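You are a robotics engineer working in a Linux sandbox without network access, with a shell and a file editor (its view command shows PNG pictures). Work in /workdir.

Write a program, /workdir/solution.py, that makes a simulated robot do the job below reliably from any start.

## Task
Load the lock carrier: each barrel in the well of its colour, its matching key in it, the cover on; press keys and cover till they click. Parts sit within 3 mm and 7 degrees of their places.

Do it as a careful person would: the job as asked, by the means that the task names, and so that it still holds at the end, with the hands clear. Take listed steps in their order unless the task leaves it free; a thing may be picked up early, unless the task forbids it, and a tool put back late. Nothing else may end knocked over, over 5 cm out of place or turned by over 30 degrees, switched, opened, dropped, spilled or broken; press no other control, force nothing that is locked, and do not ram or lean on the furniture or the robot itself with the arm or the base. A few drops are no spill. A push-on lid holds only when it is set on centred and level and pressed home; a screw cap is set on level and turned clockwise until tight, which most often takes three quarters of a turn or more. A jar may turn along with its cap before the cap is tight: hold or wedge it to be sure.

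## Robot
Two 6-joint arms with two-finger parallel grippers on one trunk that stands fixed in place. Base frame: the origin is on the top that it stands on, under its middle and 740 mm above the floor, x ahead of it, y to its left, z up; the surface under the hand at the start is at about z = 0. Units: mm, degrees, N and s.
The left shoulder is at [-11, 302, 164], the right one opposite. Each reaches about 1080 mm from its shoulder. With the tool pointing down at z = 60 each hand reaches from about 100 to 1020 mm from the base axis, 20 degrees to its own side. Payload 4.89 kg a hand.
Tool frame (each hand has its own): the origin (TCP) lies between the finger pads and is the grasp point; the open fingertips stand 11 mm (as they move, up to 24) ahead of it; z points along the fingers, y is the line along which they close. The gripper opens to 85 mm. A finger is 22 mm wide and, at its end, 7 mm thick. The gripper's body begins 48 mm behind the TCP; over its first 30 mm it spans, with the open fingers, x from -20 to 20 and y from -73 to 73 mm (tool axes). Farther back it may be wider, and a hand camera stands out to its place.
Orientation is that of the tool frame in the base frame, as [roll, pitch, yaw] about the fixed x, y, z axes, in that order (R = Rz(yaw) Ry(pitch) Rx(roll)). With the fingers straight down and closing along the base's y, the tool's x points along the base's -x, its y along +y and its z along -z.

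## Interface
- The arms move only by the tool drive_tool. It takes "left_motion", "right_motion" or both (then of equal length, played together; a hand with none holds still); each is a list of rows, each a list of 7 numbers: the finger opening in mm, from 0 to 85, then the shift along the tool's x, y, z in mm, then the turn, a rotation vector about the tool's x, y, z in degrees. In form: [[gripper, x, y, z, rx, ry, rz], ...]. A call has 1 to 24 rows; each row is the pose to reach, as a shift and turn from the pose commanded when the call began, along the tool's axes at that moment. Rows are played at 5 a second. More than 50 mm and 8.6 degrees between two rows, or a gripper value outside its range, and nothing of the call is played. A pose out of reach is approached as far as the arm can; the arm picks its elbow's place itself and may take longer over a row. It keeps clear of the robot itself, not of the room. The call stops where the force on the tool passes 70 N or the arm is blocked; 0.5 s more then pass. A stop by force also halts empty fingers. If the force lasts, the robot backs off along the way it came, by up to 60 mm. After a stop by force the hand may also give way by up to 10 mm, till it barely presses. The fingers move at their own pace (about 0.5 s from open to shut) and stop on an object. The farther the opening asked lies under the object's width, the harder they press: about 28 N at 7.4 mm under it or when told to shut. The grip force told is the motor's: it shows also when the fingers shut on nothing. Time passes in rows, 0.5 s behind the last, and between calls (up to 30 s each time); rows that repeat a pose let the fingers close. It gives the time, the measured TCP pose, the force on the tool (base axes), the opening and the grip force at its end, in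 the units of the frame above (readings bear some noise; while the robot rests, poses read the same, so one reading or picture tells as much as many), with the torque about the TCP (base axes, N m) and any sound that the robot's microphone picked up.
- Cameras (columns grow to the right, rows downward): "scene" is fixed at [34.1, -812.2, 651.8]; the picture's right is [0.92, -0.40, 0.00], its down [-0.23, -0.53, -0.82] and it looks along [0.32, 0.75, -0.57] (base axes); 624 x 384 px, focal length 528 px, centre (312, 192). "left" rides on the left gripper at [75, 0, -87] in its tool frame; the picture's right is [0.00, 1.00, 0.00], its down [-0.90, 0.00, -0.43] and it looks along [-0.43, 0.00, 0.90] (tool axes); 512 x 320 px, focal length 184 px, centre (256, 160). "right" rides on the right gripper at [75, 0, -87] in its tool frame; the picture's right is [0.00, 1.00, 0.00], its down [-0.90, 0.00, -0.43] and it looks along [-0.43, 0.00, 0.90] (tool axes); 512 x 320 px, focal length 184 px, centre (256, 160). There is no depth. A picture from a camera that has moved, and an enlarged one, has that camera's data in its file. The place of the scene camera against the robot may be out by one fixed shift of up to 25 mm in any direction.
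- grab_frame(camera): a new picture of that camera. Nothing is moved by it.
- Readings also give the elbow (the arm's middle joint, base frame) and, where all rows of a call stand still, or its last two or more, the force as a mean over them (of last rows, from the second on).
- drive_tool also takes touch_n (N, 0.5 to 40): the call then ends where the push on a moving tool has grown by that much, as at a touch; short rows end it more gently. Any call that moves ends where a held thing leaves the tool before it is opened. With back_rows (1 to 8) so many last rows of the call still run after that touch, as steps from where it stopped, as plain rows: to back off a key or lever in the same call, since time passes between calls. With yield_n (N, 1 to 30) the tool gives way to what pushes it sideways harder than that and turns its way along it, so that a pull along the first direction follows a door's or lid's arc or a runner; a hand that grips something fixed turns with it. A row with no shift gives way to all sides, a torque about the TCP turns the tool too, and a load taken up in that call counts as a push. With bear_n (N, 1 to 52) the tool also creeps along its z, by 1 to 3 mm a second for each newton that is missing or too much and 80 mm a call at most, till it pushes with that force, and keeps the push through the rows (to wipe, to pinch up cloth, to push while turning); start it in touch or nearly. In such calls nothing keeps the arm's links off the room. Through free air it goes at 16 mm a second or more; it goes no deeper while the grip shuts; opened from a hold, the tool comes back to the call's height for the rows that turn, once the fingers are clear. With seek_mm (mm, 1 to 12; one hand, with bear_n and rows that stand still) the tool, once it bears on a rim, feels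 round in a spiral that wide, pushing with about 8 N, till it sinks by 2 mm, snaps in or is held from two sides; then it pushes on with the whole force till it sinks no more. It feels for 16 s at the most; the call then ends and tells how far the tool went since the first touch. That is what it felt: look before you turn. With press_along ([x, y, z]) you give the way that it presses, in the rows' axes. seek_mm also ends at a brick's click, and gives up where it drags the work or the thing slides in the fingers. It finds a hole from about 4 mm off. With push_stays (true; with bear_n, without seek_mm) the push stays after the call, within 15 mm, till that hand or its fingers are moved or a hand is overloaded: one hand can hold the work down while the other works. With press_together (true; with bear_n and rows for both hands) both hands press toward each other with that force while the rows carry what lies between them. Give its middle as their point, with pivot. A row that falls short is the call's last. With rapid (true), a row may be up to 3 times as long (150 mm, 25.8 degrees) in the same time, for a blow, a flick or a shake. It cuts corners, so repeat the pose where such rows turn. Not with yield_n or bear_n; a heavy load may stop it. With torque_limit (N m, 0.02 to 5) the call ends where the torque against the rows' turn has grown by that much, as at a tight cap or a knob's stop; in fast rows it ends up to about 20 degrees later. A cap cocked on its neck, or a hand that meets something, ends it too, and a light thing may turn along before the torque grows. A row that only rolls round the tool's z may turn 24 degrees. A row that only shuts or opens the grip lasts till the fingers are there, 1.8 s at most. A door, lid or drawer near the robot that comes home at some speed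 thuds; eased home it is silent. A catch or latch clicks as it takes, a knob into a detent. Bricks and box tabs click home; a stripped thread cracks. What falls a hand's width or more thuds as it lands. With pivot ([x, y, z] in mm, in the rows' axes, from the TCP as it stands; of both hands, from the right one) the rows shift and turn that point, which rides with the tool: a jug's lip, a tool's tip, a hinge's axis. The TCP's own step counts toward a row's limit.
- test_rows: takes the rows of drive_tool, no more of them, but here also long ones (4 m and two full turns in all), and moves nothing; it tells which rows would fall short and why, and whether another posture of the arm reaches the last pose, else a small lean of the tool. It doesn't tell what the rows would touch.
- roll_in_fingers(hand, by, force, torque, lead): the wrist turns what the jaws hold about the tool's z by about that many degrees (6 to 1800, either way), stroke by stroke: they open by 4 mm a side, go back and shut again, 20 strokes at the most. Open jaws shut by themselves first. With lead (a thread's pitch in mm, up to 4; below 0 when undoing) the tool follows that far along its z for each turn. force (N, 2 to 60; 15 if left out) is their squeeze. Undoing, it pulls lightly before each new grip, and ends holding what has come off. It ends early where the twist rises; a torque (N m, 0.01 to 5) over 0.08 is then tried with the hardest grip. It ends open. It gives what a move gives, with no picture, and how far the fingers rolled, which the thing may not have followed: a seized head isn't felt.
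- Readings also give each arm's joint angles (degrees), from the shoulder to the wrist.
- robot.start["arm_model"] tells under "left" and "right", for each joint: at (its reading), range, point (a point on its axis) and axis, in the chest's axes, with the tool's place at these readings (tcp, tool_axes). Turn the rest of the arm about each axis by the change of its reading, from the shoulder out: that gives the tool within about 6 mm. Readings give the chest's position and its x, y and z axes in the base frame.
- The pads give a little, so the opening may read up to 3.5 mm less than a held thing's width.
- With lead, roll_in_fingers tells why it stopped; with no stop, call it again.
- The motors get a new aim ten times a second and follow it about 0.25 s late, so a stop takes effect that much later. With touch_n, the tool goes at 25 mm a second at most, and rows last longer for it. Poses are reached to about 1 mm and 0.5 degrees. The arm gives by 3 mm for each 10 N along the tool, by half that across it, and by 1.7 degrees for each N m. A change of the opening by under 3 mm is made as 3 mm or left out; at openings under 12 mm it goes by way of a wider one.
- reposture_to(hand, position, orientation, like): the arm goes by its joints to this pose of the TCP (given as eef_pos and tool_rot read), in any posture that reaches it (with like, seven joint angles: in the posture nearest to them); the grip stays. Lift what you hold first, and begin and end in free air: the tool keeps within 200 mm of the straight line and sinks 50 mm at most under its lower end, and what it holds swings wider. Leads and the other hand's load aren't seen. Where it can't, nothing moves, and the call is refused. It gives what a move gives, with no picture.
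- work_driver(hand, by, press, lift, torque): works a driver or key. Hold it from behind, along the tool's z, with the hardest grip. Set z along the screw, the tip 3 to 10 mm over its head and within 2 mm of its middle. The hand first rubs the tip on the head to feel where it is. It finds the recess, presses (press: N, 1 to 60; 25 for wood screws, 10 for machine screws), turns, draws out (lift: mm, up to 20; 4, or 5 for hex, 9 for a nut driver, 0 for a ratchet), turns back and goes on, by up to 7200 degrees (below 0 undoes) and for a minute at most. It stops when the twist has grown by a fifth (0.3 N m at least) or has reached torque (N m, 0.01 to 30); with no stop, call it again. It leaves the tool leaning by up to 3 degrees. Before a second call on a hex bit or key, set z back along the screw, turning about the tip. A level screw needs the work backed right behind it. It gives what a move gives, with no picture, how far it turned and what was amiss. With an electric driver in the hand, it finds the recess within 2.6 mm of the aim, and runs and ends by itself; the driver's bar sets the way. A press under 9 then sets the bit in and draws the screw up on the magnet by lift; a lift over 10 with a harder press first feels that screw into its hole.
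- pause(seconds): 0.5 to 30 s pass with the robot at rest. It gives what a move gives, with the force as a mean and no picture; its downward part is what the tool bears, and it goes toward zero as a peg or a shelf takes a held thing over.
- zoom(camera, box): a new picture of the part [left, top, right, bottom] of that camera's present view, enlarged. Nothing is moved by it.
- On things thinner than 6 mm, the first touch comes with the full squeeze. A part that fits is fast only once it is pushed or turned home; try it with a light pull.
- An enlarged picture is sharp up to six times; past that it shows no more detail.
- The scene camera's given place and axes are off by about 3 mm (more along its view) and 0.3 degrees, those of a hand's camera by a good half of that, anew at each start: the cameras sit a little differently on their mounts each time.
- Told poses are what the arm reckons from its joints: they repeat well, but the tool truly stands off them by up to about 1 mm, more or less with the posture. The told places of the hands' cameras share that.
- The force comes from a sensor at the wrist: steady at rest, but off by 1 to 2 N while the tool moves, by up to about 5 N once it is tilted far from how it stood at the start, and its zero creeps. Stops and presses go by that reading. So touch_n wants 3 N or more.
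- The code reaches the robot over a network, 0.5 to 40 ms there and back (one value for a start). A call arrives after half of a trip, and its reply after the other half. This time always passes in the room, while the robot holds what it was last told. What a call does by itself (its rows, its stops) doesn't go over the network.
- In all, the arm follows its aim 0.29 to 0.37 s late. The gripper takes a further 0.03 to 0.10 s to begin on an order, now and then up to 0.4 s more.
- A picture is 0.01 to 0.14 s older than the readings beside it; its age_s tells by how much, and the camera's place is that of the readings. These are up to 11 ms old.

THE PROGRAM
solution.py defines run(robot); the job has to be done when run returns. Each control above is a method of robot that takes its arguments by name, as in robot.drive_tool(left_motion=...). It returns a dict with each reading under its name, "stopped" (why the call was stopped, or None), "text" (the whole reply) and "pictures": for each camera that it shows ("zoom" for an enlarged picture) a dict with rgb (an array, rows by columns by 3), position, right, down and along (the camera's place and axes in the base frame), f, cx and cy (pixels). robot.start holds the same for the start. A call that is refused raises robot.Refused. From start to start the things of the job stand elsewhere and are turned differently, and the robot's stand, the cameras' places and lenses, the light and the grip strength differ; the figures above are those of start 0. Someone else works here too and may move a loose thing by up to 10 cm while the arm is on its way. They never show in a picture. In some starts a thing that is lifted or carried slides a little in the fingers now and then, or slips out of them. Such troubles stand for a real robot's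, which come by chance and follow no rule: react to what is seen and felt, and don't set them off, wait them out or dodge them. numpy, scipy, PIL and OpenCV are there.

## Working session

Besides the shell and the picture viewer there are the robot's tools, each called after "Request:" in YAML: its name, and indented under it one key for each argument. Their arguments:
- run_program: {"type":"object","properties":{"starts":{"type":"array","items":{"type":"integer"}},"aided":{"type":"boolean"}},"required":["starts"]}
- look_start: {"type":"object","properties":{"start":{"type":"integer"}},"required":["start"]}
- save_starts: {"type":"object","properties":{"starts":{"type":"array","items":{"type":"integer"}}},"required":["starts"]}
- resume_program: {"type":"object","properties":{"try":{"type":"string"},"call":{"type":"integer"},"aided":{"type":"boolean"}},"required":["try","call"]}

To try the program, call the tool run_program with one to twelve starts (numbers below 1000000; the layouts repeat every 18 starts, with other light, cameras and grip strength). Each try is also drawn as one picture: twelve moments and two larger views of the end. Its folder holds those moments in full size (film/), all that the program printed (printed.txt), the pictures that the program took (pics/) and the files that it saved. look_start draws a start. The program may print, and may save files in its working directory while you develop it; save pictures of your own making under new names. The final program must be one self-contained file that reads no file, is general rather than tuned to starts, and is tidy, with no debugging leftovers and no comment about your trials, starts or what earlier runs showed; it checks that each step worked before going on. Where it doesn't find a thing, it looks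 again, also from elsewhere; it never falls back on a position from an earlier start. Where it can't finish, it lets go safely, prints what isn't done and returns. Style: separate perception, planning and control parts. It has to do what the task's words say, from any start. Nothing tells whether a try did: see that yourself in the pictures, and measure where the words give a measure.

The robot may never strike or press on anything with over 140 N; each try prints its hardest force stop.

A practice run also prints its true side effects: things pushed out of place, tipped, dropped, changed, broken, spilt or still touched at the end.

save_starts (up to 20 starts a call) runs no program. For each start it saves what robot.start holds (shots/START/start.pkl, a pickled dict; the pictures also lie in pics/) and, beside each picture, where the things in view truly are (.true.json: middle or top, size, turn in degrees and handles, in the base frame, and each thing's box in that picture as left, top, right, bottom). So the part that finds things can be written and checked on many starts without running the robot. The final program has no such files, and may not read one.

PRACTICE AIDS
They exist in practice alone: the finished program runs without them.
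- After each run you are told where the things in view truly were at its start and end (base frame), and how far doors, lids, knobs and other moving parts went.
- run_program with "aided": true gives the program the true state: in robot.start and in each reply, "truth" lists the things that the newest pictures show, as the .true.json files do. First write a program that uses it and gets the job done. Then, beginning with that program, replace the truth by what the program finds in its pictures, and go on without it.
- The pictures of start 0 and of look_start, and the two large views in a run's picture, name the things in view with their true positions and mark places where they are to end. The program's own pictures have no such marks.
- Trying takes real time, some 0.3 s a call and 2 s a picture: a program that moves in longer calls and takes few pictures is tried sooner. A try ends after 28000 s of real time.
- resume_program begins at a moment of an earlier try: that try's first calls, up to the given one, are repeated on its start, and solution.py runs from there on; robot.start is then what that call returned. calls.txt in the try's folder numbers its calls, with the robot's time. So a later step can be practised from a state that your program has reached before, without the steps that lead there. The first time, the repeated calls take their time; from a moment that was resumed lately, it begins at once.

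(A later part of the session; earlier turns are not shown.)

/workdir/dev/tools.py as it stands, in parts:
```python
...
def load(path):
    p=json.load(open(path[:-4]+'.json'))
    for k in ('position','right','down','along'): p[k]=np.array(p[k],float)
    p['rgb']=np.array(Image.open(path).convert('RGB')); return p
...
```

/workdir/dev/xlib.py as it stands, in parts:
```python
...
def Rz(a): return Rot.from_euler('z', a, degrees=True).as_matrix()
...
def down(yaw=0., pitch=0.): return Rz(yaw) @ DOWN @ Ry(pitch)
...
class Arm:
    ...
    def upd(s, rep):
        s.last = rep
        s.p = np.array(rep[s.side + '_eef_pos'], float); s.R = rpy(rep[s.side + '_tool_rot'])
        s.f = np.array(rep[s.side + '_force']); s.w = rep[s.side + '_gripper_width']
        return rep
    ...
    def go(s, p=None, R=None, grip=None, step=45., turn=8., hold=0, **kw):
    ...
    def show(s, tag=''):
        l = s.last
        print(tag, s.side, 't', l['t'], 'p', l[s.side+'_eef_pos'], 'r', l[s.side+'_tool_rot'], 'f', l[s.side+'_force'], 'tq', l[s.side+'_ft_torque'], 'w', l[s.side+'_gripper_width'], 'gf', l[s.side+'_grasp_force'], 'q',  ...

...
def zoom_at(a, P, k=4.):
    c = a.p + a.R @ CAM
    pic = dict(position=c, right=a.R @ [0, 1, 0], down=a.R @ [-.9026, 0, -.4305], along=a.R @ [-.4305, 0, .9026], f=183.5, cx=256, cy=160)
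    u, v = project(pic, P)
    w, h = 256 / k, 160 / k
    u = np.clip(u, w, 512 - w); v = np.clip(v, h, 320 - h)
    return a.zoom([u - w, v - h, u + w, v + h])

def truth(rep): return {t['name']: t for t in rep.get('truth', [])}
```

```bash
cd /workdir; cat src/c_vision.py src/d_things.py
```

```text
# ======================================================================================
# Perception: pictures
# ======================================================================================

PICTURE_SIZE = np.array([512, 320])
TABLE_TINT = np.exp([0.15, 0.0, -0.30])

# Hue (middle, half width) and saturation (rising from, to, falling from, to) in log-chroma.
PAINTS = {"red": (3, 22, 1.1, 1.7, 8, 9), "maroon": (11, 22, 0.6, 0.95, 1.65, 2.0),
          "purple": (64, 24, 0.5, 0.9, 8, 9), "blue": (119, 22, 0.45, 0.8, 8, 9),
          "green": (211, 35, 0.5, 0.9, 8, 9), "yellow": (277, 20, 1.15, 1.75, 8, 9),
          "brass": (283, 26, 0.45, 0.85, 1.4, 2.2), "table": (297, 30, 0.16, 0.24, 0.43, 0.52)}


def ramp(values, low, high):
    return np.clip((values - low) / (high - low), 0, 1)


def linear_light(rgb):
    return (np.asarray(rgb, np.float32) / 255) ** 2.2


def log_chroma(light):
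    logs = np.log(cv2.GaussianBlur(light, (0, 0), 0.8) + 0.002)
    return logs[..., 0] - logs[..., 1], logs[..., 2] - logs[..., 1], logs.max(-1)


def camera_pose(picture):
    axes = np.array([picture["right"], picture["down"], picture["along"]], float).T
    return frame(picture["position"], Rotation.from_matrix(axes).as_matrix())


class Eye:
    """A hand's camera: its told mount, the error of that mount and its colour cast."""

    def __init__(self, picture, tool):
        self.mount = inverse(tool) @ camera_pose(picture)
        self.focal = picture["f"]
        self.error = np.zeros(6)
        self.calibrated = False
        self.cast = np.ones(3, np.float32)

    def balance(self, picture):
        """Take the colour cast from a wide picture in which the table is the largest beige thing."""
        red, blue, level = log_chroma(linear_light(picture["rgb"]))
        beige = (level > -2.2) & (level < -0.03) & (abs(red - 0.18) < 0.3) & (abs(blue + 0.42) < 0.3)
        if beige.mean() < 0.05:
            return
        counts, reds, blues = np.histogram2d(red[beige], blue[beige], 30)
        row, column = np.unravel_index(ndimage.gaussian_filter(counts, 1).argmax(), counts.shape)
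        beige &= (abs(red - reds[row]) < 0.06) & (abs(blue - blues[column]) < 0.06)
        self.cast = (np.exp([np.median(red[beige]), 0, np.median(blue[beige])]) / TABLE_TINT).astype(np.float32)


class View:
    """One picture of a hand's camera."""

    def __init__(self, eye, picture, opening):
        self.eye = eye
        self.told = camera_pose(picture)
        self.tool = self.told @ inverse(eye.mount)
        self.focal, self.centre = picture["f"], np.array([picture["cx"], picture["cy"]])
        self.light = linear_light(picture["rgb"]) / eye.cast
        self.size = np.array(self.light.shape[1::-1])
        self.hand = finger_solids(opening) + [PALM]
        red, blue, self.level = log_chroma(self.light)
        self.hue, self.saturation = np.degrees(np.arctan2(blue, red)), np.hypot(red, blue)
        self.free = self._beside_hand()
        self._maps = {}
        table = self.free & (self._tinted("table") > 0.5) & (self.level > -2.5)
        self.level -= np.median(self.level[table]) if table.mean() > 0.03 else np.percentile(self.level, 99) - 0.3

    @property
    def pose(self):
        return self.told @ nudge(self.eye.error)

    @property
    def position(self):
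        return self.pose[:3, 3]

    def project(self, points, pose=None):
        local = carry(inverse(self.pose if pose is None else pose), points)
        return self.centre + self.focal * local[..., :2] / np.maximum(local[..., 2:], 1.0)

    def meet(self, pixels, height):
        """Where the rays of these pixels meet a level plane."""
        pose, slopes = self.pose, (np.asarray(pixels, float) - self.centre) / self.focal
        rays = slopes @ pose[:3, :2].T + pose[:3, 2]
        return pose[:3, 3] + rays * ((height - pose[2, 3]) / np.minimum(rays[..., 2], -0.02))[..., None]

    def scale(self, point):
        """Pixels per mm at a point."""
        return self.focal / max(carry(inverse(self.pose), point)[2], 20.0)

    def _beside_hand(self):
        covered = np.zeros(self.light.shape[:2], np.uint8)
        for solid in self.hand:
            pixels = self.project(carry(self.tool, solid.corners))
            cv2.fillConvexPoly(covered, cv2.convexHull(np.clip(pixels, -9999, 9999).astype(np.int32)), 1)
        return cv2.dilate(covered, np.ones((3, 3), np.uint8), iterations=1 if self.eye.calibrated else 4) == 0

    def _tinted(self, paint):
        hue, width, *steps = PAINTS[paint]
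        away = np.abs((self.hue - hue + 180) % 360 - 180)
        return (ramp(away, width * 1.3, width * 0.7) * ramp(self.saturation, *steps[:2])
                * ramp(self.saturation, steps[3], steps[2]))

    def _likeness(self, paint):
        grey = ramp(self.saturation, 0.26, 0.15)
        if paint == "white":
            return grey * ramp(self.level, -1.1, -0.5)
        if paint == "steel":
            return grey * ramp(self.level, -1.9, -1.3)
        if paint == "dark":
            return ramp(self.saturation, 0.7, 0.4) * ramp(self.level, -0.9, -1.4)
        if paint == "hole":
            return np.maximum(ramp(self.level, -0.6, -1.3), 0.6 * self.paint("brass"))
        if paint == "label":
            return np.max([self.paint(colour) for colour in COLOURS], axis=0)
        lit = ramp(self.level, -1.2, -0.8) if paint == "table" else ramp(self.level, -4.2, -3.4)
        return self._tinted(paint) * lit

    def paint(self, paint, blur=0):
        """How much each pixel looks like a paint, from 0 to 1."""
        if (paint, blur) not in self._maps:
            self._maps[paint, blur] = (cv2.GaussianBlur(self.paint(paint), (0, 0), blur) if blur
                                       else self._likeness(paint).astype(np.float32))
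        return self._maps[paint, blur]

    def lookup(self, points):
        """The rows and columns of points, and which of them are in the picture and beside the hand."""
        pixels = np.floor(self.project(points))
        inside = ((pixels >= 0) & (pixels < self.size)).all(-1)
        columns, rows = np.moveaxis(np.clip(pixels, 0, self.size - 1).astype(int), -1, 0)
        return rows, columns, inside & self.free[rows, columns]

    def hidden(self, points, others):
        """Which points lie behind the hand or behind the other things (shape and pose)."""
        behind = np.zeros(len(points), bool)
        bodies = [(self.hand, self.tool, 0.3)]
        bodies += [([s for s in shape.solids if s.paint], pose, 0.6) for shape, pose in others]
        for solids, pose, margin in bodies:
            local, eye = carry(inverse(pose), points), carry(inverse(pose), self.position)
            for solid in solids:
                behind |= solid.hides(local, eye, margin)
        return behind

    def blobs(self, paint, height, least, most):
        """The middles (pixels) of the patches of a paint whose area, at that height, is in range."""
        mask = ((self.paint(paint) > 0.5) & self.free).astype(np.uint8)
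        _, _, stats, middles = cv2.connectedComponentsWithStats(mask)
        found = []
        for pixels, middle in zip(stats[1:, cv2.CC_STAT_AREA], middles[1:] + 0.5):
            place = self.meet(middle, height)
            if pixels >= 5 and on_table(place) and least < pixels / self.scale(place) ** 2 < most:
                found.append((pixels, middle))
        return [middle for _, middle in sorted(found, key=lambda item: -item[0])[:25]]


def on_table(point):
    """Whether a point is in the stretch of table that the hands work on."""
    return 0 < point[0] < 640 and abs(point[1]) < 560


# ======================================================================================
# Perception: matching shapes by their paints
# ======================================================================================

PAINT_WEIGHTS = {"own": 1.0, "maroon": 1.0, "brass": 0.6, "hole": 1.0, "steel": 0.2, "dark": 0.3, "label": 1.5}


def paint_areas(views, shape, colour, poses, count):
    """For each paint and pose: the area that should show in the views, and the part that does."""
    points, normals = carry(poses, shape.points[:count]), shape.normals[:count] @ poses[:, :3, :3].transpose(0, 2, 1)
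    areas = shape.areas[:count] * len(shape.points) / points.shape[1]
    result = {paint: np.zeros((2, len(poses))) for paint in set(shape.paints[:count])}
    for view in views:
        rows, columns, seen = view.lookup(points)
        shown = areas * seen * np.maximum((normals * unit(view.position - points)).sum(-1), 0) / len(views)
        blur = round(0.25 * shape.spacing * view.scale(points[0, 0]))
        for paint, sums in result.items():
            part = shape.paints[:count] == paint
            likeness = view.paint(colour if paint == "own" else paint, blur)[rows[:, part], columns[:, part]]
            sums += shown[:, part].sum(1), (shown[:, part] * likeness).sum(1)
    return result


def paint_score(views, shape, colour, poses, count):
    """The area that bears the right paint less the area that doesn't."""
    return sum(PAINT_WEIGHTS[paint] * (right - 0.42 * shown)
               for paint, (shown, right) in paint_areas(views, shape, colour, poses, count).items())


def paint_match(views, shape, colour, pose):
    """For each paint: the area that should show, and the share of it that does."""
    return {paint: (shown[0], right[0] / max(shown[0], 1e-6))
            for paint, (shown, right) in paint_areas(views, shape, colour, pose[None], len(shape.points)).items()}


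def improve(views, shape, colour, pose, spread, axes=np.eye(4), rounds=7, count=700):
    """The best pose near the given one. The spread is along and about the axes of a frame."""
    random = np.random.default_rng(1)
    pivot = frame(carry(pose, shape.middle), axes[:3, :3])
    mean, spread = np.zeros(6), np.asarray(spread, float)
    for _ in range(rounds):
        steps = mean + spread * random.standard_normal((90, 6))
        steps[0] = mean
        moves = np.tile(np.eye(4), (len(steps), 1, 1))
        moves[:, :3, :3], moves[:, :3, 3] = Rotation.from_rotvec(np.radians(steps[:, 3:])).as_matrix(), steps[:, :3]
        best = steps[np.argsort(-paint_score(views, shape, colour, pivot @ moves @ inverse(pivot) @ pose, count))[:12]]
        mean, spread = best[:6].mean(0), 0.3 * spread + 0.8 * best.std(0)
    pose = pivot @ nudge(mean) @ inverse(pivot) @ pose
    return paint_score(views, shape, colour, pose[None], len(shape.points))[0], pose


def guesses_at(view, pixel, anchor, rests, step):
    """Every resting pose and heading that puts the anchor point of a shape on the ray of a pixel."""
    turns = np.array([spin(Z, angle) for angle in np.arange(0, 360, step)])
    poses = (turns[None] @ np.array(rests)[:, None]).reshape(-1, 4, 4)
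    anchors = carry(poses, [anchor])[:, 0]
    poses[:, :3, 3] += view.meet(np.tile(pixel, (len(poses), 1)), anchors[:, 2]) - anchors
    return poses


def best_guesses(views, shape, colour, guesses, keep):
    """The most promising of many poses, each improved on the table's plane, the best first."""
    scores = np.concatenate([paint_score(views, shape, colour, guesses[k:k + 400], 260)
                             for k in range(0, len(guesses), 400)])
    chosen = []
    for index in np.argsort(-scores)[:40 * keep]:
        gaps = [apart(guesses[index], other) for other in chosen]
        if len(chosen) < keep and all(distance > 8 or angle > 35 for distance, angle in gaps):
            chosen.append(guesses[index])
    improved = [improve(views, shape, colour, pose, (3, 3, 0, 0, 0, 9), rounds=5, count=450) for pose in chosen]
    return sorted(improved, key=lambda item: -item[0])


# ======================================================================================
# Perception: measuring shapes by their edges
# ======================================================================================

class Trace:
    """Where the edges of a shape lie in a view, searched within a reach (mm) of a guess."""

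    def __init__(self, view, shape, pose, reach, others=()):
        self.view = view
        shown = shape.visible_edges(carry(inverse(pose), view.position))
        world = carry(pose, shape.edge_points[shown])
        pixels = view.project(world)
        along = view.project(world + 0.1 * shape.edge_tangents[shown] @ pose[:3, :3].T) - pixels
        self.scale = view.scale(carry(pose, shape.middle))
        keep = ((pixels > 4) & (pixels < view.size - 4)).all(1) & ~view.hidden(world, others)
        keep &= np.linalg.norm(along, axis=1) > 0.02 * self.scale
        self.points, pixels, along = shape.edge_points[shown][keep], pixels[keep], unit(along[keep])
        self.normals = along[:, ::-1] * (1, -1)
        self.reach = max(reach * self.scale, 1.6)
        offsets, self.weights = self._search(pixels, along) if keep.any() else (np.zeros(0), np.zeros(0))
        self.pixels = pixels + offsets[:, None] * self.normals

    def _search(self, pixels, along):
        steps = np.arange(-np.ceil(self.reach) - 4, np.ceil(self.reach) + 4.1, 0.5)
        lines = pixels[:, None] + steps[:, None] * self.normals[:, None] - 0.5
        profile = np.mean([cv2.remap(self.view.light, (lines + side * along[:, None]).astype(np.float32), None,
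                                     cv2.INTER_CUBIC, borderMode=cv2.BORDER_REPLICATE) for side in (-1, 0, 1)], axis=0)
        slope = np.linalg.norm(ndimage.gaussian_filter1d(profile, 1.8, axis=1, order=1), axis=2)
        brightness = np.linalg.norm(ndimage.gaussian_filter1d(profile, 4, axis=1), axis=2)
        contrast = slope / (brightness + 0.03)
        peak = (slope > np.roll(slope, 1, 1)) & (slope >= np.roll(slope, -1, 1)) & (np.abs(steps) <= self.reach)
        merit = peak * np.sqrt(contrast) * np.exp(-0.7 * (steps / self.reach) ** 2)
        rows, best = np.arange(len(pixels)), merit.argmax(1).clip(1, len(steps) - 2)
        before, at, after = (slope[rows, best + k] for k in (-1, 0, 1))
        fine = np.clip(0.25 * (before - after) / np.minimum(before - 2 * at + after, -1e-9), -0.5, 0.5)
        return steps[best] + fine, peak[rows, best] * ramp(contrast[rows, best], 0.008, 0.04)

    def misses(self, pose, camera=None):
        return ((self.view.project(carry(pose, self.points), camera) - self.pixels) * self.normals).sum(1)

    def residuals(self, pose, camera=None):
        """Robust misses, weighted so that a view counts as some dozens of independent readings."""
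        width = max(self.reach / 4, 0.5)
        misses = self.misses(pose, camera) / width
        worth = self.weights * 200 / max(self.weights.sum(), 100)
        return np.sign(misses) * width * np.sqrt(np.log1p(misses ** 2) * worth)

    def support(self, pose):
        """The share of the edge points that have an edge of the picture on them."""
        close = np.abs(self.misses(pose)) < max(0.8, 0.2 * self.scale)
        return float(np.sum(close & (self.weights > 0.2)) / max(len(close), 20))


def measure(views, shape, pose, spread, axes=np.eye(4), expected=None, reaches=(1.3, 0.8, 0.5), others=()):
    """The pose that fits the edges best, and their support.

    The spread tells how far the pose is likely to be from the expected one, along and about
    the axes of a frame.
    """
    expected = pose if expected is None else expected
    pivot = frame(carry(expected, shape.middle), axes[:3, :3])
    rest = inverse(pivot) @ expected
    step = offset(pivot, pose @ inverse(rest))
    for reach in reaches:
        traces = [Trace(view, shape, pivot @ nudge(step) @ rest, reach, others) for view in views]

        def residuals(trial):
            placed = pivot @ nudge(trial) @ rest
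            return np.concatenate([trace.residuals(placed) for trace in traces] + [trial / spread])

        step = least_squares(residuals, step, method="lm", diff_step=1e-5, xtol=1e-4, ftol=1e-4, max_nfev=120).x
    pose = pivot @ nudge(step) @ rest
    return pose, max(trace.support(pose) for trace in traces)


def calibrate(eye, views, carrier, others):
    """Find the error of a camera's mount from views of the carrier. Gives the carrier and the worst support."""
    poses = [measure([view], CARRIER, improve([view], CARRIER, None, carrier, (2, 2, 0, 0, 0, 0.7), count=2500)[1],
                     (9, 9, 9, 2, 2, 3), reaches=(2.5, 1.3, 0.7), others=others)[0] for view in views]
    traces = [Trace(view, CARRIER, pose, 0.7, others) for view, pose in zip(views, poses)]
    carrier = levelled(shift(0, 0, -carrier[2, 3]) @ carrier)

    def residuals(trial):
        placed = carrier @ nudge(trial[6:])
        return np.concatenate([0.3 * trace.misses(placed, trace.view.told @ nudge(trial[:6]))
                               * trace.weights * (np.abs(trace.misses(pose)) < 1) for trace, pose in zip(traces, poses)]
                              + [trial / (2, 2, 2, 0.25, 0.25, 0.25, 9, 9, 0.7, 0.1, 0.1, 5)])

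    solution = least_squares(residuals, np.r_[eye.error, np.zeros(6)], method="lm").x
    placed = carrier @ nudge(solution[6:])
    mismatch = max(np.median(np.abs(trace.misses(placed, trace.view.told @ nudge(solution[:6])))) / trace.scale
                   if len(trace.points) > 40 else np.inf for trace in traces)
    return solution[:6], placed, mismatch


# ======================================================================================
# Perception: finding the things
# ======================================================================================

LIES_FLAT = spin(X, 90) @ spin(Z, 90 + np.degrees(np.arcsin(3.5 / 19.5)))
LIES_FLIPPED = spin(X, 90) @ spin(Z, -90 - np.degrees(np.arcsin(3.5 / 19.5)))


def rests_of(shape, rotations, heights):
    return [raised(shape.resting(rotation), height) for rotation in rotations for height in heights]


class Kind:
    """What is known of a kind of thing: its shape, how it can rest, and how it is told from others."""

    def __init__(self, name, shape, rests, anchor, patch, needs):
        self.name, self.shape, self.rests = name, shape, rests
        self.anchor, self.patch, self.needs = np.array(anchor, float), patch, needs


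BARRELS = Kind("barrel", BARREL,
               rests_of(BARREL, (np.eye(4), LIES_FLAT, LIES_FLIPPED, spin(X, -90), spin(X, 180)), (0, BOARD_TOP)),
               anchor=(0, 0, 35), patch=(40, 1800), needs={"own": (90, 0.55), "brass": (0, 0.4)})
KEYS = Kind("key", KEY, [raised(np.eye(4), KEY_SHOULDER)] + rests_of(KEY, [spin(Y, 90)], (0, KEY_SHOULDER)),
            anchor=(0, 0, 14), patch=(30, 1000), needs={"own": (80, 0.55)})
COVERS = Kind("cover", COVER, rests_of(COVER, (np.eye(4), spin(X, 90)), (0, BOARD_TOP)),
              anchor=(0, 0, 84), patch=(300, 3500), needs={"maroon": (500, 0.6)})


def looks_right(views, kind, colour, pose):
    """Whether the views show the paints of a thing where they should be."""
    match = paint_match(views, kind.shape, colour, pose)
    return all(match[paint][0] >= area and (match[paint][1] >= share or match[paint][0] < 20)
               for paint, (area, share) in kind.needs.items())


def candidates(views, kind, colour, allowed, keep=8):
    """Resting poses at which the views show a thing, the likeliest first."""
    guesses = [guesses_at(view, pixel, kind.anchor, kind.rests, 20) for view in views
               for pixel in view.blobs(colour, 25, *kind.patch) if allowed(view, pixel)]
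    if not guesses:
        return []
    return [(score, pose) for score, pose in best_guesses(views, kind.shape, colour, np.concatenate(guesses), keep)
            if score > 0 and looks_right(views, kind, colour, pose)]


def pin_down(view, kind, colour, guesses, others):
    """The exact pose of a thing in a close view, from the guess that fits best, or None."""
    best = None
    for guess in guesses:
        _, pose = improve([view], kind.shape, colour, guess, (1, 1, 0, 0, 0, 3))
        pose, support = measure([view], kind.shape, pose, (3, 3, 4, 3, 3, 8), others=others)
        merit = paint_score([view], kind.shape, colour, pose[None], 2000)[0] * (0.15 + support)
        if looks_right([view], kind, colour, pose) and support > 0.3 and (best is None or merit > best[0]):
            best = merit, pose
    return None if best is None else settle(view, kind, best[1], others)


def settle(view, kind, pose, others):
    """Measure again as resting on a known surface, if the thing seems to do so."""
    middle = carry(pose, kind.shape.middle)
    for rest in kind.rests:
        turned = pose[:3, :3] @ rest[:3, :3].T
        resting = shift(middle[0], middle[1], 0) @ spin(Z, heading(turned[:, 0])) @ rest
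        if lean(turned) < 6 and abs(carry(resting, kind.shape.middle)[2] - middle[2]) < 3.5:
            return measure([view], kind.shape, pose, (5, 5, 0.3, 0.2, 0.2, 10), expected=resting,
                           reaches=(0.8, 0.5), others=others)[0]
    return pose


def search_carrier(view):
    """The carrier's pose in a view that shows most of it, or None."""
    guesses = [guesses_at(view, pixel, (x, y, z), [np.eye(4)], 6)
               for colour in COLOURS[:5] for pixel in view.blobs(colour, CARRIER_TOP, 60, 700)[:4]
               for x in WELL_X for y, z in ((21, CARRIER_TOP), (-36, PLATE_TOP))]
    if not guesses:
        return None
    guesses = np.concatenate(guesses)
    scores = np.concatenate([paint_score([view], CARRIER, None, guesses[k:k + 200], 700)
                             for k in range(0, len(guesses), 200)])
    trials = [guesses[index] @ turn for index in np.argsort(-scores)[:4] for turn in (np.eye(4), spin(Z, 180))]
    _, pose = max((improve([view], CARRIER, None, pose, (4, 4, 0, 0, 0, 3), count=2000) for pose in trials),
                  key=lambda item: item[0])
    return follow_carrier(view, pose, ())


def follow_carrier(view, guess, others):
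    """The carrier's exact pose if it is within a few mm of the guess, or None."""
    spread = (5, 5, 0.5, 0.1, 0.1, 3) if view.eye.calibrated else (5, 5, 3, 0.4, 0.4, 3)
    expected = levelled(shift(0, 0, -guess[2, 3]) @ guess)
    pose, support = measure([view], CARRIER, guess, spread, expected=expected, reaches=(2.5, 1.2, 0.6), others=others)
    return pose if support > 0.55 else None


def read_wells(view, carrier):
    """The x of each colour's well in the carrier's frame, from the marks beside the wells, or None."""
    likeness = []
    for x in WELL_X:
        rows, columns, seen = view.lookup(carry(carrier, grid(x + np.arange(-9, 10, 3), (-21, 21), [CARRIER_TOP])))
        likeness.append([view.paint(colour)[rows, columns][seen].sum() / max(seen.sum(), 4) for colour in COLOURS])
    wells = np.argmax(likeness, axis=0)
    if len(set(wells)) < len(COLOURS) or np.max(likeness, axis=0).min() < 0.35:
        return None
    return dict(zip(COLOURS, WELL_X[wells]))
```

```bash
cd /workdir; cat dev/xlib.py dev/off.py dev/t1.py dev/tools.py; cat survey.txt | head -60
```

```text
import numpy as np, cv2, pickle, json
from scipy.spatial.transform import Rotation as Rot
from PIL import Image

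def rpy(r): return Rot.from_euler('xyz', r, degrees=True).as_matrix()
def Rz(a): return Rot.from_euler('z', a, degrees=True).as_matrix()
def Ry(a): return Rot.from_euler('y', a, degrees=True).as_matrix()
def Rx(a): return Rot.from_euler('x', a, degrees=True).as_matrix()
DOWN = np.diag([-1., 1., -1.])
def down(yaw=0., pitch=0.): return Rz(yaw) @ DOWN @ Ry(pitch)
CAM = np.array([75., 0, -87])

class Arm:
    def __init__(s, robot, side):
        s.r = robot; s.side = side; s.last = robot.start; s.grip = 85.
        s.upd(robot.start)
    def upd(s, rep):
        s.last = rep
        s.p = np.array(rep[s.side + '_eef_pos'], float); s.R = rpy(rep[s.side + '_tool_rot'])
        s.f = np.array(rep[s.side + '_force']); s.w = rep[s.side + '_gripper_width']
        return rep
    def rows(s, p, R, grip, step=45., turn=8.):
        d = s.R.T @ (np.array(p, float) - s.p)
        rv = np.degrees(Rot.from_matrix(s.R.T @ R).as_rotvec())
        n = max(1, int(np.ceil(max(np.linalg.norm(d) / step, np.linalg.norm(rv) / turn))))
        return [[float(grip), *(d * k / n).tolist(), *(rv * k / n).tolist()] for k in range(1, n + 1)]
    def go(s, p=None, R=None, grip=None, step=45., turn=8., hold=0, **kw):
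        if p is None: p = s.p.copy()
        if R is None: R = s.R.copy()
        if grip is not None: s.grip = grip
        while True:
            rows = s.rows(p, R, s.grip, step, turn)
            rows += [rows[-1]] * hold
            rep = s.upd(s.r.drive_tool(**{s.side + '_motion': rows[:24]}, **kw))
            if rep['stopped']: print('STOP', s.side, rep['stopped'])
            if len(rows) <= 24 or rep['stopped']: return rep
    def pic(s): return s.r.grab_frame(camera=s.side)['pictures'][s.side]
    def zoom(s, box): return s.r.zoom(camera=s.side, box=[int(b) for b in box])['pictures']['zoom']
    def show(s, tag=''):
        l = s.last
        print(tag, s.side, 't', l['t'], 'p', l[s.side+'_eef_pos'], 'r', l[s.side+'_tool_rot'], 'f', l[s.side+'_force'], 'tq', l[s.side+'_ft_torque'], 'w', l[s.side+'_gripper_width'], 'gf', l[s.side+'_grasp_force'], 'q', l[s.side+'_joint angles'])

def project(pic, P):
    d = np.asarray(P, float) - pic['position']
    z = d @ pic['along']
    return np.stack([pic['cx'] + pic['f'] * (d @ pic['right']) / z, pic['cy'] + pic['f'] * (d @ pic['down']) / z], -1)

def zoom_at(a, P, k=4.):
    c = a.p + a.R @ CAM
    pic = dict(position=c, right=a.R @ [0, 1, 0], down=a.R @ [-.9026, 0, -.4305], along=a.R @ [-.4305, 0, .9026], f=183.5, cx=256, cy=160)
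    u, v = project(pic, P)
    w, h = 256 / k, 160 / k
    u = np.clip(u, w, 512 - w); v = np.clip(v, h, 320 - h)
    return a.zoom([u - w, v - h, u + w, v + h])

def truth(rep): return {t['name']: t for t in rep.get('truth', [])}
import sys,time,json,glob,os; sys.path.insert(0,'/workdir/dev')
exec(''.join(open(f).read() for f in sorted(glob.glob('/workdir/src/[a-z]_*.py'))))
from tools import load
from PIL import Image
MOUNT=frame((75,0,-87),np.array([[0,1,0],[-.9026,0,-.4305],[-.4305,0,.9026]]).T)
def mkeye(p):
    e=Eye(p,camera_pose(p)@inverse(MOUNT)); e.balance(p); return e
def draw(view,items,s=1):
    im=(np.clip(view.light,0,1)**(1/2.2)*255).astype('u1'); im=cv2.resize(im,None,fx=s,fy=s,interpolation=cv2.INTER_CUBIC)
    for shape,pose in items:
        if pose is None: continue
        sh=shape.visible_edges(carry(inverse(pose),view.position))
        P=shape.edge_points[sh]
        if shape is COVER: P=np.r_[P,np.concatenate([np.linspace(a,b,40) for a,b,_,_ in COVER.solids[1].edges()])]
        for u,v in view.project(carry(pose,P))*s:
            if 0<=u<im.shape[1] and 0<=v<im.shape[0]: im[int(v),int(u)]=(255,0,255)
    return im
def tile(ims,cols,path):
    h,w=ims[0].shape[:2]; ims=ims+[np.zeros_like(ims[0])]*(-len(ims)%cols)
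    Image.fromarray(np.vstack([np.hstack(ims[k:k+cols]) for k in range(0,len(ims),cols)])).save(path)
def desc(shape,pose):
    return 'None' if pose is None else '%s yaw %.1f lean %.1f'%(carry(pose,shape.middle).round(1).tolist(),heading(pose[:3,0]),lean(pose))
exec(open('/workdir/dev/off.py').read())
ims=[]
for run in sorted(glob.glob('/workdir/runs/00[67]_*')):
    T=json.load(open(run+'/truth.json')); fs=[f for f in sorted(glob.glob(run+'/pics/*.png')) if '/000_' not in f]
    ps=[load(f) for f in fs]; L=mkeye(ps[0]); R=mkeye(ps[-4])
    V=[View(L,p,85) for p in ps[:-4]]+[View(R,p,85) for p in ps[-4:]]
    t0=time.time(); c=search_carrier(V[2]); c2=search_carrier(V[4]); tc=time.time()-t0
    e=lambda shape,pose,n: 'MISS' if pose is None else '%.0f/%.0f/%.0f'%(np.linalg.norm(carry(pose,shape.middle)-T[n]['centre']),((heading(pose[:3,0])-T[n]['yaw']+180)%360-180) if T[n]['tilt']==0 or shape is COVER else 0,lean(pose)-T[n]['tilt'])
    print(run[-7:],'carrier',e(CARRIER,c,'lock carrier'),e(CARRIER,c2,'lock carrier'),round(tc,1),list((read_wells(V[4],c2) or {}).values())==list(WELL_X))
    def allowed(view,pixel):
        p=view.meet(pixel,25); return CARRIER.solids[0].distance(carry(inverse(c2),p*[1,1,0]+[0,0,5]))>3 and p[0]<500
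    out=[];out2=[]; t0=time.time()
    for kind,nm,views in [(BARRELS,'lock barrel',V[:4]),(KEYS,'door key',V[-4:-2]),(COVERS,'',V[:4])]:
        for col in (COLOURS if kind is not COVERS else ['maroon']):
            n=f'{col} {nm}' if nm else 'clear carrier cover'
            if n not in T: continue
            cs=candidates(views,kind,col,lambda v,p:allowed(v,p) and (kind is not KEYS or v.meet(p,40)[1]<-150))
            out.append(col[0]+':'+e(kind.shape,cs[0][1] if cs else None,n))
            for v in V:
                u=v.project(np.array(T[n]['centre']))
                if v.focal>(600 if nm else 300) and np.linalg.norm(u-(256,160))<15:
                    cs=candidates([v],kind,col,lambda v,p:True); pose=pin_down(v,kind,col,[p for _,p in cs[:4]],())
                    out2.append(col[0]+':'+e(kind.shape,pose,n)); ims.append(draw(v,[(kind.shape,pose)])[40:280,106:406])
    print('   ',' '.join(out)); print('   close',' '.join(out2),round(time.time()-t0,1))
tile(ims[:25],5,'/workdir/pics/m1.png')
import json, numpy as np, cv2, glob, os
from PIL import Image
from scipy.spatial.transform import Rotation as Rot
def load(path):
    p=json.load(open(path[:-4]+'.json'))
    for k in ('position','right','down','along'): p[k]=np.array(p[k],float)
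    p['rgb']=np.array(Image.open(path).convert('RGB')); return p
def loadn(run,n): return load(glob.glob(f'/workdir/runs/{run:03d}_*/pics/{n:03d}_*.png')[0])
def project(pic,P):
    d=np.asarray(P,float)-pic['position']; z=d@pic['along']
    return np.stack([pic['cx']+pic['f']*(d@pic['right'])/z,pic['cy']+pic['f']*(d@pic['down'])/z],-1)
def unproject(pic,uv,n,d):
    uv=np.asarray(uv,float)
    r=(uv[...,:1]-pic['cx'])/pic['f']*pic['right']+(uv[...,1:]-pic['cy'])/pic['f']*pic['down']+pic['along']
    n=np.array(n,float)
    t=(d-pic['position']@n)/(r@n)
    return pic['position']+r*t[...,None]
def Rz(a): return Rot.from_euler('z',a,degrees=True).as_matrix()
def rect(pic,o,ex,ey,xr,yr,s=8):
    xs=np.arange(xr[0],xr[1],1/s); ys=np.arange(yr[0],yr[1],1/s)
    X,Y=np.meshgrid(xs,ys)
    uv=project(pic,np.array(o)+X[...,None]*np.array(ex)+Y[...,None]*np.array(ey))-0.5
    return cv2.remap(pic['rgb'],uv[...,0].astype('f4'),uv[...,1].astype('f4'),cv2.INTER_CUBIC),xs,ys
def edges(prof,xs,thr=2.0):
    from scipy.ndimage import gaussian_filter1d as g
    d=np.linalg.norm(g(prof.astype(float),1.5,axis=0,order=1),axis=-1)
    out=[]
    for i in range(1,len(d)-1):
        if d[i]>d[i-1] and d[i]>=d[i+1] and d[i]>thr:
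            o=0.5*(d[i-1]-d[i+1])/(d[i-1]-2*d[i]+d[i+1])
            out.append(round(float(xs[i]+o*(xs[1]-xs[0])),2))
    return out
== 0 L [474.5, 16.6, 291.2] R [494.5, -464.9, 297.7] cam [  34.1 -812.2  651.8] [ 0.3244  0.753  -0.5725] 527.5 (384, 624, 3) [] 183.5 (320, 512, 3) [0.0, 0.1, 163.8]
   sh [60.0, 420.0, 0.0] [60.0, -420.0, 0.0]
    lock carrier [277.0, -73.0, 17.0] [250.0, 90.0, 34.0] 134.0 0 [0.0, 34.0] 
    red lock barrel [220.0, 118.0, 30.0] [17.0, 33.0, 41.0] 54.0 0 [9.0, 50.0] 
    blue lock barrel [216.0, 170.0, 30.0] [17.0, 33.0, 41.0] 55.0 0 [9.0, 50.0] 
    green lock barrel [350.0, 87.0, 30.0] [17.0, 33.0, 41.0] -159.0 0 [9.0, 50.0] 
    yellow lock barrel [255.0, 223.0, 30.0] [17.0, 33.0, 41.0] -153.0 0 [9.0, 50.0] 
    purple lock barrel [272.0, 154.0, 30.0] [17.0, 33.0, 41.0] -153.0 0 [9.0, 50.0] 
    white lock barrel [435.0, 149.0, 30.0] [17.0, 33.0, 41.0] 45.0 0 [9.0, 50.0] 
    red door key [308.0, -250.0, 32.0] [7.0, 22.0, 44.0] -77.0 0 [10.0, 54.0] 
    blue door key [253.0, -263.0, 32.0] [7.0, 22.0, 44.0] -77.0 0 [10.0, 54.0] 
    green door key [209.0, -318.0, 32.0] [7.0, 22.0, 44.0] -77.0 0 [10.0, 54.0] 
    yellow door key [318.0, -293.0, 32.0] [7.0, 22.0, 44.0] -77.0 0 [10.0, 54.0] 
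    purple door key [199.0, -275.0, 32.0] [7.0, 22.0, 44.0] -77.0 0 [10.0, 54.0] 
    white door key [263.0, -306.0, 32.0] [7.0, 22.0, 44.0] -77.0 0 [10.0, 54.0] 
    clear carrier cover [422.0, 253.0, 37.0] [234.0, 56.0, 93.0] 15.0 90 [9.0, 65.0] 
    lock carrier leaflet [606.0, -113.0, 133.0] [420.0, 193.0, 265.0] -89.0 0 [0.0, 265.0] 
    barrel board [330.0, 173.0, 5.0] [190.0, 250.0, 9.0] -91.0 0 [0.0, 9.0] 
== 1 L [561.2, -1.6, 312.1] R [532.2, -516.4, 246.4] cam [-96.9  23.4 816.6] [ 0.3612  0.1338 -0.9229] 287.7 (384, 624, 3) ['head pan, tilt'] 183.5 (320, 512, 3) [-0.0, -0.0, 164.0]
   sh [60.0, 420.0, 0.0] [60.0, -420.0, 0.0]
    lock carrier [171.0, -115.0, 17.0] [250.0, 90.0, 34.0] 1.0 0 [0.0, 34.0] 
    red lock barrel [290.0, 44.0, 21.0] [17.0, 33.0, 41.0] 33.0 0 [0.0, 41.0] 
    blue lock barrel [138.0, 185.0, 30.0] [17.0, 33.0, 41.0] -91.0 0 [9.0, 50.0] 
    green lock barrel [193.0, 192.0, 30.0] [17.0, 33.0, 41.0] -64.0 0 [9.0, 50.0] 
    yellow lock barrel [347.0, 51.0, 21.0] [17.0, 33.0, 41.0] -63.0 0 [0.0, 41.0] 
    purple lock barrel [308.0, 159.0, 30.0] [17.0, 33.0, 41.0] -81.0 0 [9.0, 50.0] 
    white lock barrel [362.0, 147.0, 30.0] [17.0, 33.0, 41.0] 15.0 0 [9.0, 50.0] 
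    red door key [275.0, -229.0, 32.0] [7.0, 22.0, 44.0] -71.0 0 [10.0, 54.0] 
    blue door key [222.0, -247.0, 32.0] [7.0, 22.0, 44.0] -71.0 0 [10.0, 54.0] 
    yellow door key [289.0, -270.0, 32.0] [7.0, 22.0, 44.0] -71.0 0 [10.0, 54.0] 
    purple door key [169.0, -265.0, 32.0] [7.0, 22.0, 44.0] -71.0 0 [10.0, 54.0] 
    white door key [236.0, -288.0, 32.0] [7.0, 22.0, 44.0] -71.0 0 [10.0, 54.0] 
    clear carrier cover [318.0, 297.0, 37.0] [234.0, 56.0, 93.0] 27.0 90 [9.0, 65.0] 
== 2 L [559.7, -34.1, 303.6] R [486.7, -507.2, 305.0] cam [-400.8 1124.5 1018.8] [ 0.3923 -0.7596 -0.5188] 527.5 (384, 624, 3) [] 183.5 (320, 512, 3) [0.1, -0.2, 164.0]
   sh [60.0, 420.0, 0.0] [60.0, -420.0, 0.0]
    lock carrier [243.0, -145.0, 17.0] [250.0, 90.0, 34.0] 169.0 0 [0.0, 34.0] 
    red lock barrel [348.0, 160.0, 30.0] [17.0, 33.0, 41.0] 39.0 0 [9.0, 50.0] 
    blue lock barrel [227.0, 159.0, 30.0] [17.0, 33.0, 41.0] 109.0 0 [9.0, 50.0] 
    green lock barrel [371.0, -8.0, 21.0] [17.0, 33.0, 41.0] 177.0 0 [0.0, 41.0] 
    yellow lock barrel [467.0, 163.0, 16.0] [17.0, 33.0, 41.0] -83.0 90 [-1.0, 34.0] 
    purple lock barrel [221.0, 79.0, 30.0] [17.0, 33.0, 41.0] 34.0 0 [9.0, 50.0] 
    white lock barrel [435.0, 23.0, 21.0] [17.0, 33.0, 41.0] -22.0 0 [0.0, 41.0] 
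    red door key [326.0, -339.0, 32.0] [7.0, 22.0, 44.0] -89.0 0 [10.0, 54.0] 
    blue door key [270.0, -340.0, 32.0] [7.0, 22.0, 44.0] -89.0 0 [10.0, 54.0] 
    yellow door key [327.0, -383.0, 32.0] [7.0, 22.0, 44.0] -89.0 0 [10.0, 54.0] 
    purple door key [214.0, -341.0, 32.0] [7.0, 22.0, 44.0] -89.0 0 [10.0, 54.0] 
    white door key [271.0, -384.0, 32.0] [7.0, 22.0, 44.0] -89.0 0 [10.0, 54.0] 
    clear carrier cover [310.0, 227.0, 56.0] [234.0, 56.0, 93.0] 5.0 0 [9.0, 102.0] 
    lock carrier leaflet [587.0, -93.0, 133.0] [420.0, 193.0, 265.0] -95.0 0 [0.0, 265.0] 
== 3 L [474.4, -15.4, 265.1] R [475.9, -632.6, 344.1] cam [  27.3 -966.3  694.5] [ 0.3405  0.7671 -0.5437] 527.5 (384, 624, 3) [] 183.5 (320, 512, 3) [0.1, -0.0, 164.0]
   sh [60.0, 420.0, 0.0] [60.0, -420.0, 0.0]
    lock carrier [233.0, -111.0, 17.0] [250.0, 90.0, 34.0] -81.0 0 [0.0, 34.0] 
    red lock barrel [406.0, -3.0, 21.0] [17.0, 33.0, 41.0] 11.0 0 [0.0, 41.0] 
    blue lock barrel [377.0, 134.0, 30.0] [17.0, 33.0, 41.0] 109.0 0 [9.0, 50.0] 
    green lock barrel [412.0, 66.0, 30.0] [17.0, 33.0, 41.0] -56.0 0 [9.0, 50.0] 
    purple lock barrel [309.0, 115.0, 30.0] [17.0, 33.0, 41.0] 142.0 0 [9.0, 50.0] 
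    white lock barrel [333.0, 3.0, 21.0] [17.0, 33.0, 41.0] -48.0 0 [0.0, 41.0] 
    red door key [339.0, -305.0, 32.0] [7.0, 22.0, 44.0] -79.0 0 [10.0, 54.0] 
    blue door key [284.0, -316.0, 32.0] [7.0, 22.0, 44.0] -79.0 0 [10.0, 54.0] 
    green door key [237.0, -370.0, 32.0] [7.0, 22.0, 44.0] -79.0 0 [10.0, 54.0] 
```

View /workdir/start0/pics/000_scene.png

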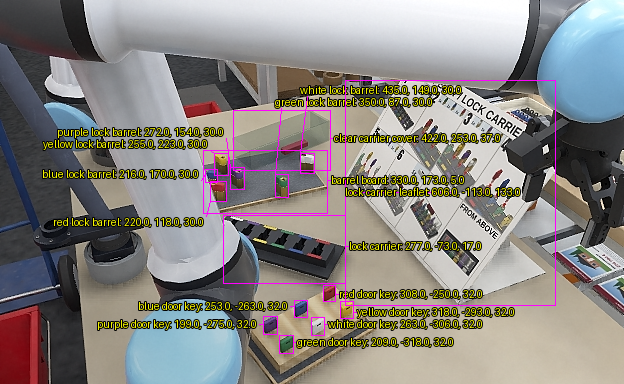

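```bash
cd /workdir; cat dev/x3.py | head -60; ls runs/004_start0 runs/005_start0; python -c "
import pickle
s=pickle.load(open('shots/0/start.pkl','rb'))
print(s.keys())
import json
print(json.dumps(s['arm_model'])[:2500])
"; grep -n "tilt\| 90 \[" survey.txt | grep barrel | head -40
```

```text
def run(robot):
    L = Arm(robot, 'left'); R = Arm(robot, 'right')
    def rel(a, d, n=1, hold=0, **kw):
        rows = [[a.grip, *(np.array(d, float) * k / n).tolist(), 0, 0, 0] for k in range(1, n + 1)]
        rows += [rows[-1]] * hold
        rep = a.upd(robot.drive_tool(**{a.side + '_motion': rows}, **kw))
        print(d, n, hold, kw or '', 't', rep['t'], rep[a.side + '_eef_pos'], rep[a.side + '_tool_rot'], rep[a.side + '_force'], rep['stopped'] or '')
        return rep
    R.go([450, -450, 100], down(0), hold=2); R.show()
    rel(R, [0, 0, 0]); rel(R, [0, 0, 0], hold=3)
    for i in range(5): rel(R, [0.2, 0, 0])
    for i in range(5): rel(R, [-0.2, 0, 0])
    for i in range(3): rel(R, [0, 0.4, 0])
    for i in range(3): rel(R, [0, -0.4, 0])
    for i in range(3): rel(R, [0, 0, 10], 2)
    for i in range(3): rel(R, [0, 0, -10], 2)
    rel(R, [0, 0, 30], 2); rel(R, [0, 0, -30], 2); rel(R, [0, 0, 30], 2); rel(R, [0, 0, -30], 2)
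    rel(R, [30, 0, 0], 2); rel(R, [-30, 0, 0], 2); rel(R, [0, 30, 0], 2); rel(R, [0, -30, 0], 2)
    for g in [85, 70, 50, 30, 17, 0]:
        R.go([450, -450, 35], grip=g, hold=3)
        rep = rel(R, [0, 0, 30], 15, touch_n=3)
        print('   grip', g, R.w)
    print(rep['text'][:400])
    rel(R, [0, 0, 0], hold=2)
    rel(R, [0, 0, 0], hold=4, bear_n=10)
    rel(R, [0, 0, 0], hold=2)
    rel(R, [0, 0, -5])
    rep = rel(R, [0, 0, 30], 15, touch_n=25)
    rel(R, [0, 0, 0], hold=2)
    rel(R, [0, 0, -30])
    r = robot.test_rows(right_motion=[[30, 300, 0, 0, 0, 0, 0], [30, 400, 200, 0, 0, 0, 0], [30, 400, 400, 0, 0, 0, 90]]); print(r)
    r = robot.test_rows(right_motion=[[30, 30, 0, 0, 0, 0, 0]]); print(r)
    # the hand from the side
    R.go([330, -250, 200], down(90), grip=85)
    L.go([330, 0, 300], down(-90, -65), hold=2); L.show()
    for yaw, g in [(90, 85), (0, 85), (0, 30), (90, 30)]:
        R.go([330, -250, 250], down(yaw), grip=g, hold=3); R.show()
        zoom_at(L, R.p + [0, 0, 70], 1.8)
    L.pic()
runs/004_start0:
calls.txt
film
film.png
pics
printed.txt
solution.py

runs/005_start0:
calls.txt
film
film.png
pics
printed.txt
solution.py
dict_keys(['stopped', 'text', 't', 'left_eef_pos', 'left_tool_rot', 'left_force', 'left_ft_torque', 'left_gripper_width', 'left_grasp_force', 'left_joint angles', 'left_elbow', 'right_eef_pos', 'right_tool_rot', 'right_force', 'right_ft_torque', 'right_gripper_width', 'right_grasp_force', 'right_joint angles', 'right_elbow', 'chest position', 'chest axes', 'pictures', 'arm_model'])
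{"left": {"at": [30.84, 10.02, 0.0, 87.19, 97.21, 89.99, 30.89], "range": [[-170.0, 170.0], [-95.0, 112.0], [0.0, 0.0], [2.0, 164.0], [-66.0, 273.0], [-170.0, 170.0], [-175.0, 175.0]], "point": [[60.0, 420.0, 0.0], [-10.7, 301.5, 0.0], [-10.7, 301.5, 0.0], [119.9, 376.1, 418.6], [453.8, 176.8, 369.4], [388.7, 67.7, 369.4], [474.6, 16.4, 269.3]], "axis": [[0.0, 0.0, -1.0], [0.5126, 0.8586, 0.0], [0.0, 0.0, 0.0], [0.5126, 0.8586, 0.0], [-0.5126, -0.8586, 0.0], [0.8586, -0.5126, -0.0001], [0.0001, 0.0001, 1.0]], "slides": [false, false, false, false, false, false, false], "tcp": [474.5, 16.4, 127.3], "tool_axes": [[-1.0, -0.001, 0.0001], [-0.001, 1.0, -0.0001], [-0.0001, -0.0001, -1.0]]}, "right": {"at": [-23.85, -10.1, 0.0, 106.36, 96.39, 89.91, -23.82], "range": [[-170.0, 170.0], [-95.0, 112.0], [0.0, 0.0], [2.0, 164.0], [-66.0, 273.0], [-170.0, 170.0], [-175.0, 175.0]], "point": [[60.0, -420.0, 0.0], [115.8, -293.8, 0.0], [115.8, -293.8, 0.0], [-5.3, -383.5, 418.5], [351.1, -541.0, 375.7], [402.4, -424.8, 375.7], [494.2, -465.2, 275.9]], "axis": [[0.0, 0.0, 1.0], [0.4043, 0.9146, 0.0], [0.0, 0.0, 0.0], [0.4043, 0.9146, 0.0], [-0.4043, -0.9146, 0.0], [-0.9146, 0.4043, -0.0021], [0.0026, 0.0006, -1.0]], "slides": [false, false, false, false, false, false, false], "tcp": [494.5, -465.1, 133.9], "tool_axes": [[-1.0, 0.0005, -0.0026], [0.0005, 1.0, 0.0006], [0.0026, 0.0006, -1.0]]}}
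40:    yellow lock barrel [467.0, 163.0, 16.0] [17.0, 33.0, 41.0] -83.0 90 [-1.0, 34.0] 
73:    yellow lock barrel [439.0, 51.0, 7.0] [17.0, 33.0, 41.0] -11.0 90 [-4.0, 18.0] 
88:    blue lock barrel [265.0, 114.0, 7.0] [17.0, 33.0, 41.0] 11.0 90 [-4.0, 18.0] 
102:    red lock barrel [169.0, 103.0, 7.0] [17.0, 33.0, 41.0] -60.0 90 [-4.0, 18.0] 
117:    blue lock barrel [459.0, 27.0, 7.0] [17.0, 33.0, 41.0] 71.0 90 [-4.0, 18.0] 
121:    white lock barrel [276.0, 15.0, 7.0] [17.0, 33.0, 41.0] 7.0 90 [-4.0, 18.0] 
149:    red lock barrel [180.0, 31.0, 7.0] [17.0, 33.0, 41.0] -68.0 90 [-4.0, 18.0] 
152:    yellow lock barrel [279.0, 26.0, 7.0] [17.0, 33.0, 41.0] -28.0 90 [-4.0, 18.0] 
234:    blue lock barrel [166.0, 149.0, 7.0] [17.0, 33.0, 41.0] -94.0 90 [-4.0, 18.0] 
237:    purple lock barrel [165.0, 83.0, 7.0] [17.0, 33.0, 41.0] -85.0 90 [-4.0, 18.0] 
251:    red lock barrel [171.0, 185.0, 7.0] [17.0, 33.0, 41.0] -90.0 90 [-4.0, 18.0] 
254:    yellow lock barrel [347.0, 107.0, 7.0] [17.0, 33.0, 41.0] 7.0 90 [-4.0, 18.0] 
268:    blue lock barrel [386.0, 17.0, 7.0] [17.0, 33.0, 41.0] -40.0 90 [-4.0, 18.0] 
271:    purple lock barrel [174.0, 142.0, 7.0] [17.0, 33.0, 41.0] -90.0 90 [-4.0, 18.0] 
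288:    yellow lock barrel [159.0, 182.0, 7.0] [17.0, 33.0, 41.0] -51.0 90 [-4.0, 18.0] 
289:    purple lock barrel [231.0, 18.0, 7.0] [17.0, 33.0, 41.0] 20.0 90 [-4.0, 18.0] 
```

```bash
cd /workdir; cat > dev/x5.py <<'EOF'
def run(robot):
    L = Arm(robot, 'left'); R = Arm(robot, 'right')
    T = truth(robot.start)
    C = T['lock carrier']; print(C)
    cy = C['yaw']; cp = np.array(C['centre'], float) * [1, 1, 0]
    def log(a, rep, tag):
        s = a.side
        print(tag, 't', rep['t'], 'loc', (Rz(-cy) @ (a.p - cp)).round(1), 'f', rep[s + '_force'], 'w', a.w, '|', (rep['stopped'] or '')[:150], '|', [l for l in rep['text'].split('\n') if 'sound' in l.lower()], rep.get('sound'))
    def rel(a, d, n=1, hold=0, **kw):
        rows = [[a.grip, *(np.array(d, float) * k / n).tolist(), 0, 0, 0] for k in range(1, n + 1)]
        rows += [rows[-1]] * hold
        rep = a.upd(robot.drive_tool(**{a.side + '_motion': rows}, **kw))
        log(a, rep, str(d) + str(kw))
        return rep
    def wrap(a): return (a + 90) % 180 - 90
    for i, (col, off) in enumerate([('red', (0, 0)), ('blue', (1.2, 0)), ('green', (0, 1.2)), ('yellow', (-1, -1))]):
        B = T[col + ' lock barrel']; by = B['yaw']; bp = np.array(B['centre'], float)
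        ty = wrap(by + 90)
        p = bp + Rz(by) @ [0, 8, 0]; p[2] = 50 - 13 + 24.5
        L.go(p + [0, 0, 70], down(ty), grip=36)
        L.go(p, down(ty), hold=1); L.go(grip=0, hold=3); L.show(col)
        L.go(p + [0, 0, 80], down(ty))
        ty2 = ty + ((cy - by + 180) % 360 - 180)
        q = cp + Rz(cy) @ [-90 + 36 * i + off[0], 8 + off[1], 0]; q[2] = 34 + 28 + 24.5 + 5
        L.go(q + [0, 0, 50], down(ty2)); L.go(q, down(ty2), hold=1); L.show()
        zoom_at(L, q - [0, 0, 45], 3)
        rep = rel(L, [0, 0, 40], 10, touch_n=4)
        if L.p[2] > 80:
            rep = rel(L, [0, 0, 0], hold=2, bear_n=8, seek_mm=3)
            print(rep['text'][-600:])
            rep = rel(L, [0, 0, 30], 10, touch_n=8)
        rep = rel(L, [0, 0, 0], hold=3, bear_n=15)
        zoom_at(L, q - [0, 0, 45], 3)
        L.go(grip=26, hold=2)
        L.go(L.p + [0, 0, 80], down(ty2))
        print(truth(robot.grab_frame(camera='left')).get(col + ' lock barrel'))
    L.go([350, 250, 250], down(0))
    for i, (col, off) in enumerate([('red', (0, 0)), ('blue', (1.2, 0)), ('green', (0, 1.2))]):
        K = T[col + ' door key']; ky = K['yaw']; p = np.array(K['centre'], float); p[2] = 64
        ty = wrap(ky + 90)
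        R.go(p + [0, 0, 70], down(ty), grip=25)
        R.go(p, down(ty), hold=1); R.go(grip=0, hold=3); R.show(col)
        R.go(p + [0, 0, 80], down(ty))
        ty2 = wrap(cy + 90)
        q = cp + Rz(cy) @ [-90 + 36 * i + off[0], 8 + off[1], 0]; q[2] = 58 + 20 + 34
        R.go(q + [0, 0, 50], down(ty2)); R.go(q, down(ty2), hold=1)
        rep = rel(R, [0, 0, 40], 10, touch_n=4)
        zoom_at(R, q - [0, 0, 45], 3)
        for f in (8, 14, 20, 28, 36):
            rep = rel(R, [0, 0, 0], hold=6, bear_n=f)
        print(rep['text'][-600:])
        zoom_at(R, q - [0, 0, 45], 3)
        R.go(grip=22, hold=2)
        R.go(R.p + [0, 0, 80], down(ty2))
        print(truth(robot.grab_frame(camera='right')).get(col + ' door key'))
EOF
cat dev/xlib.py dev/x5.py > solution.py
```

```text
(no output)
```

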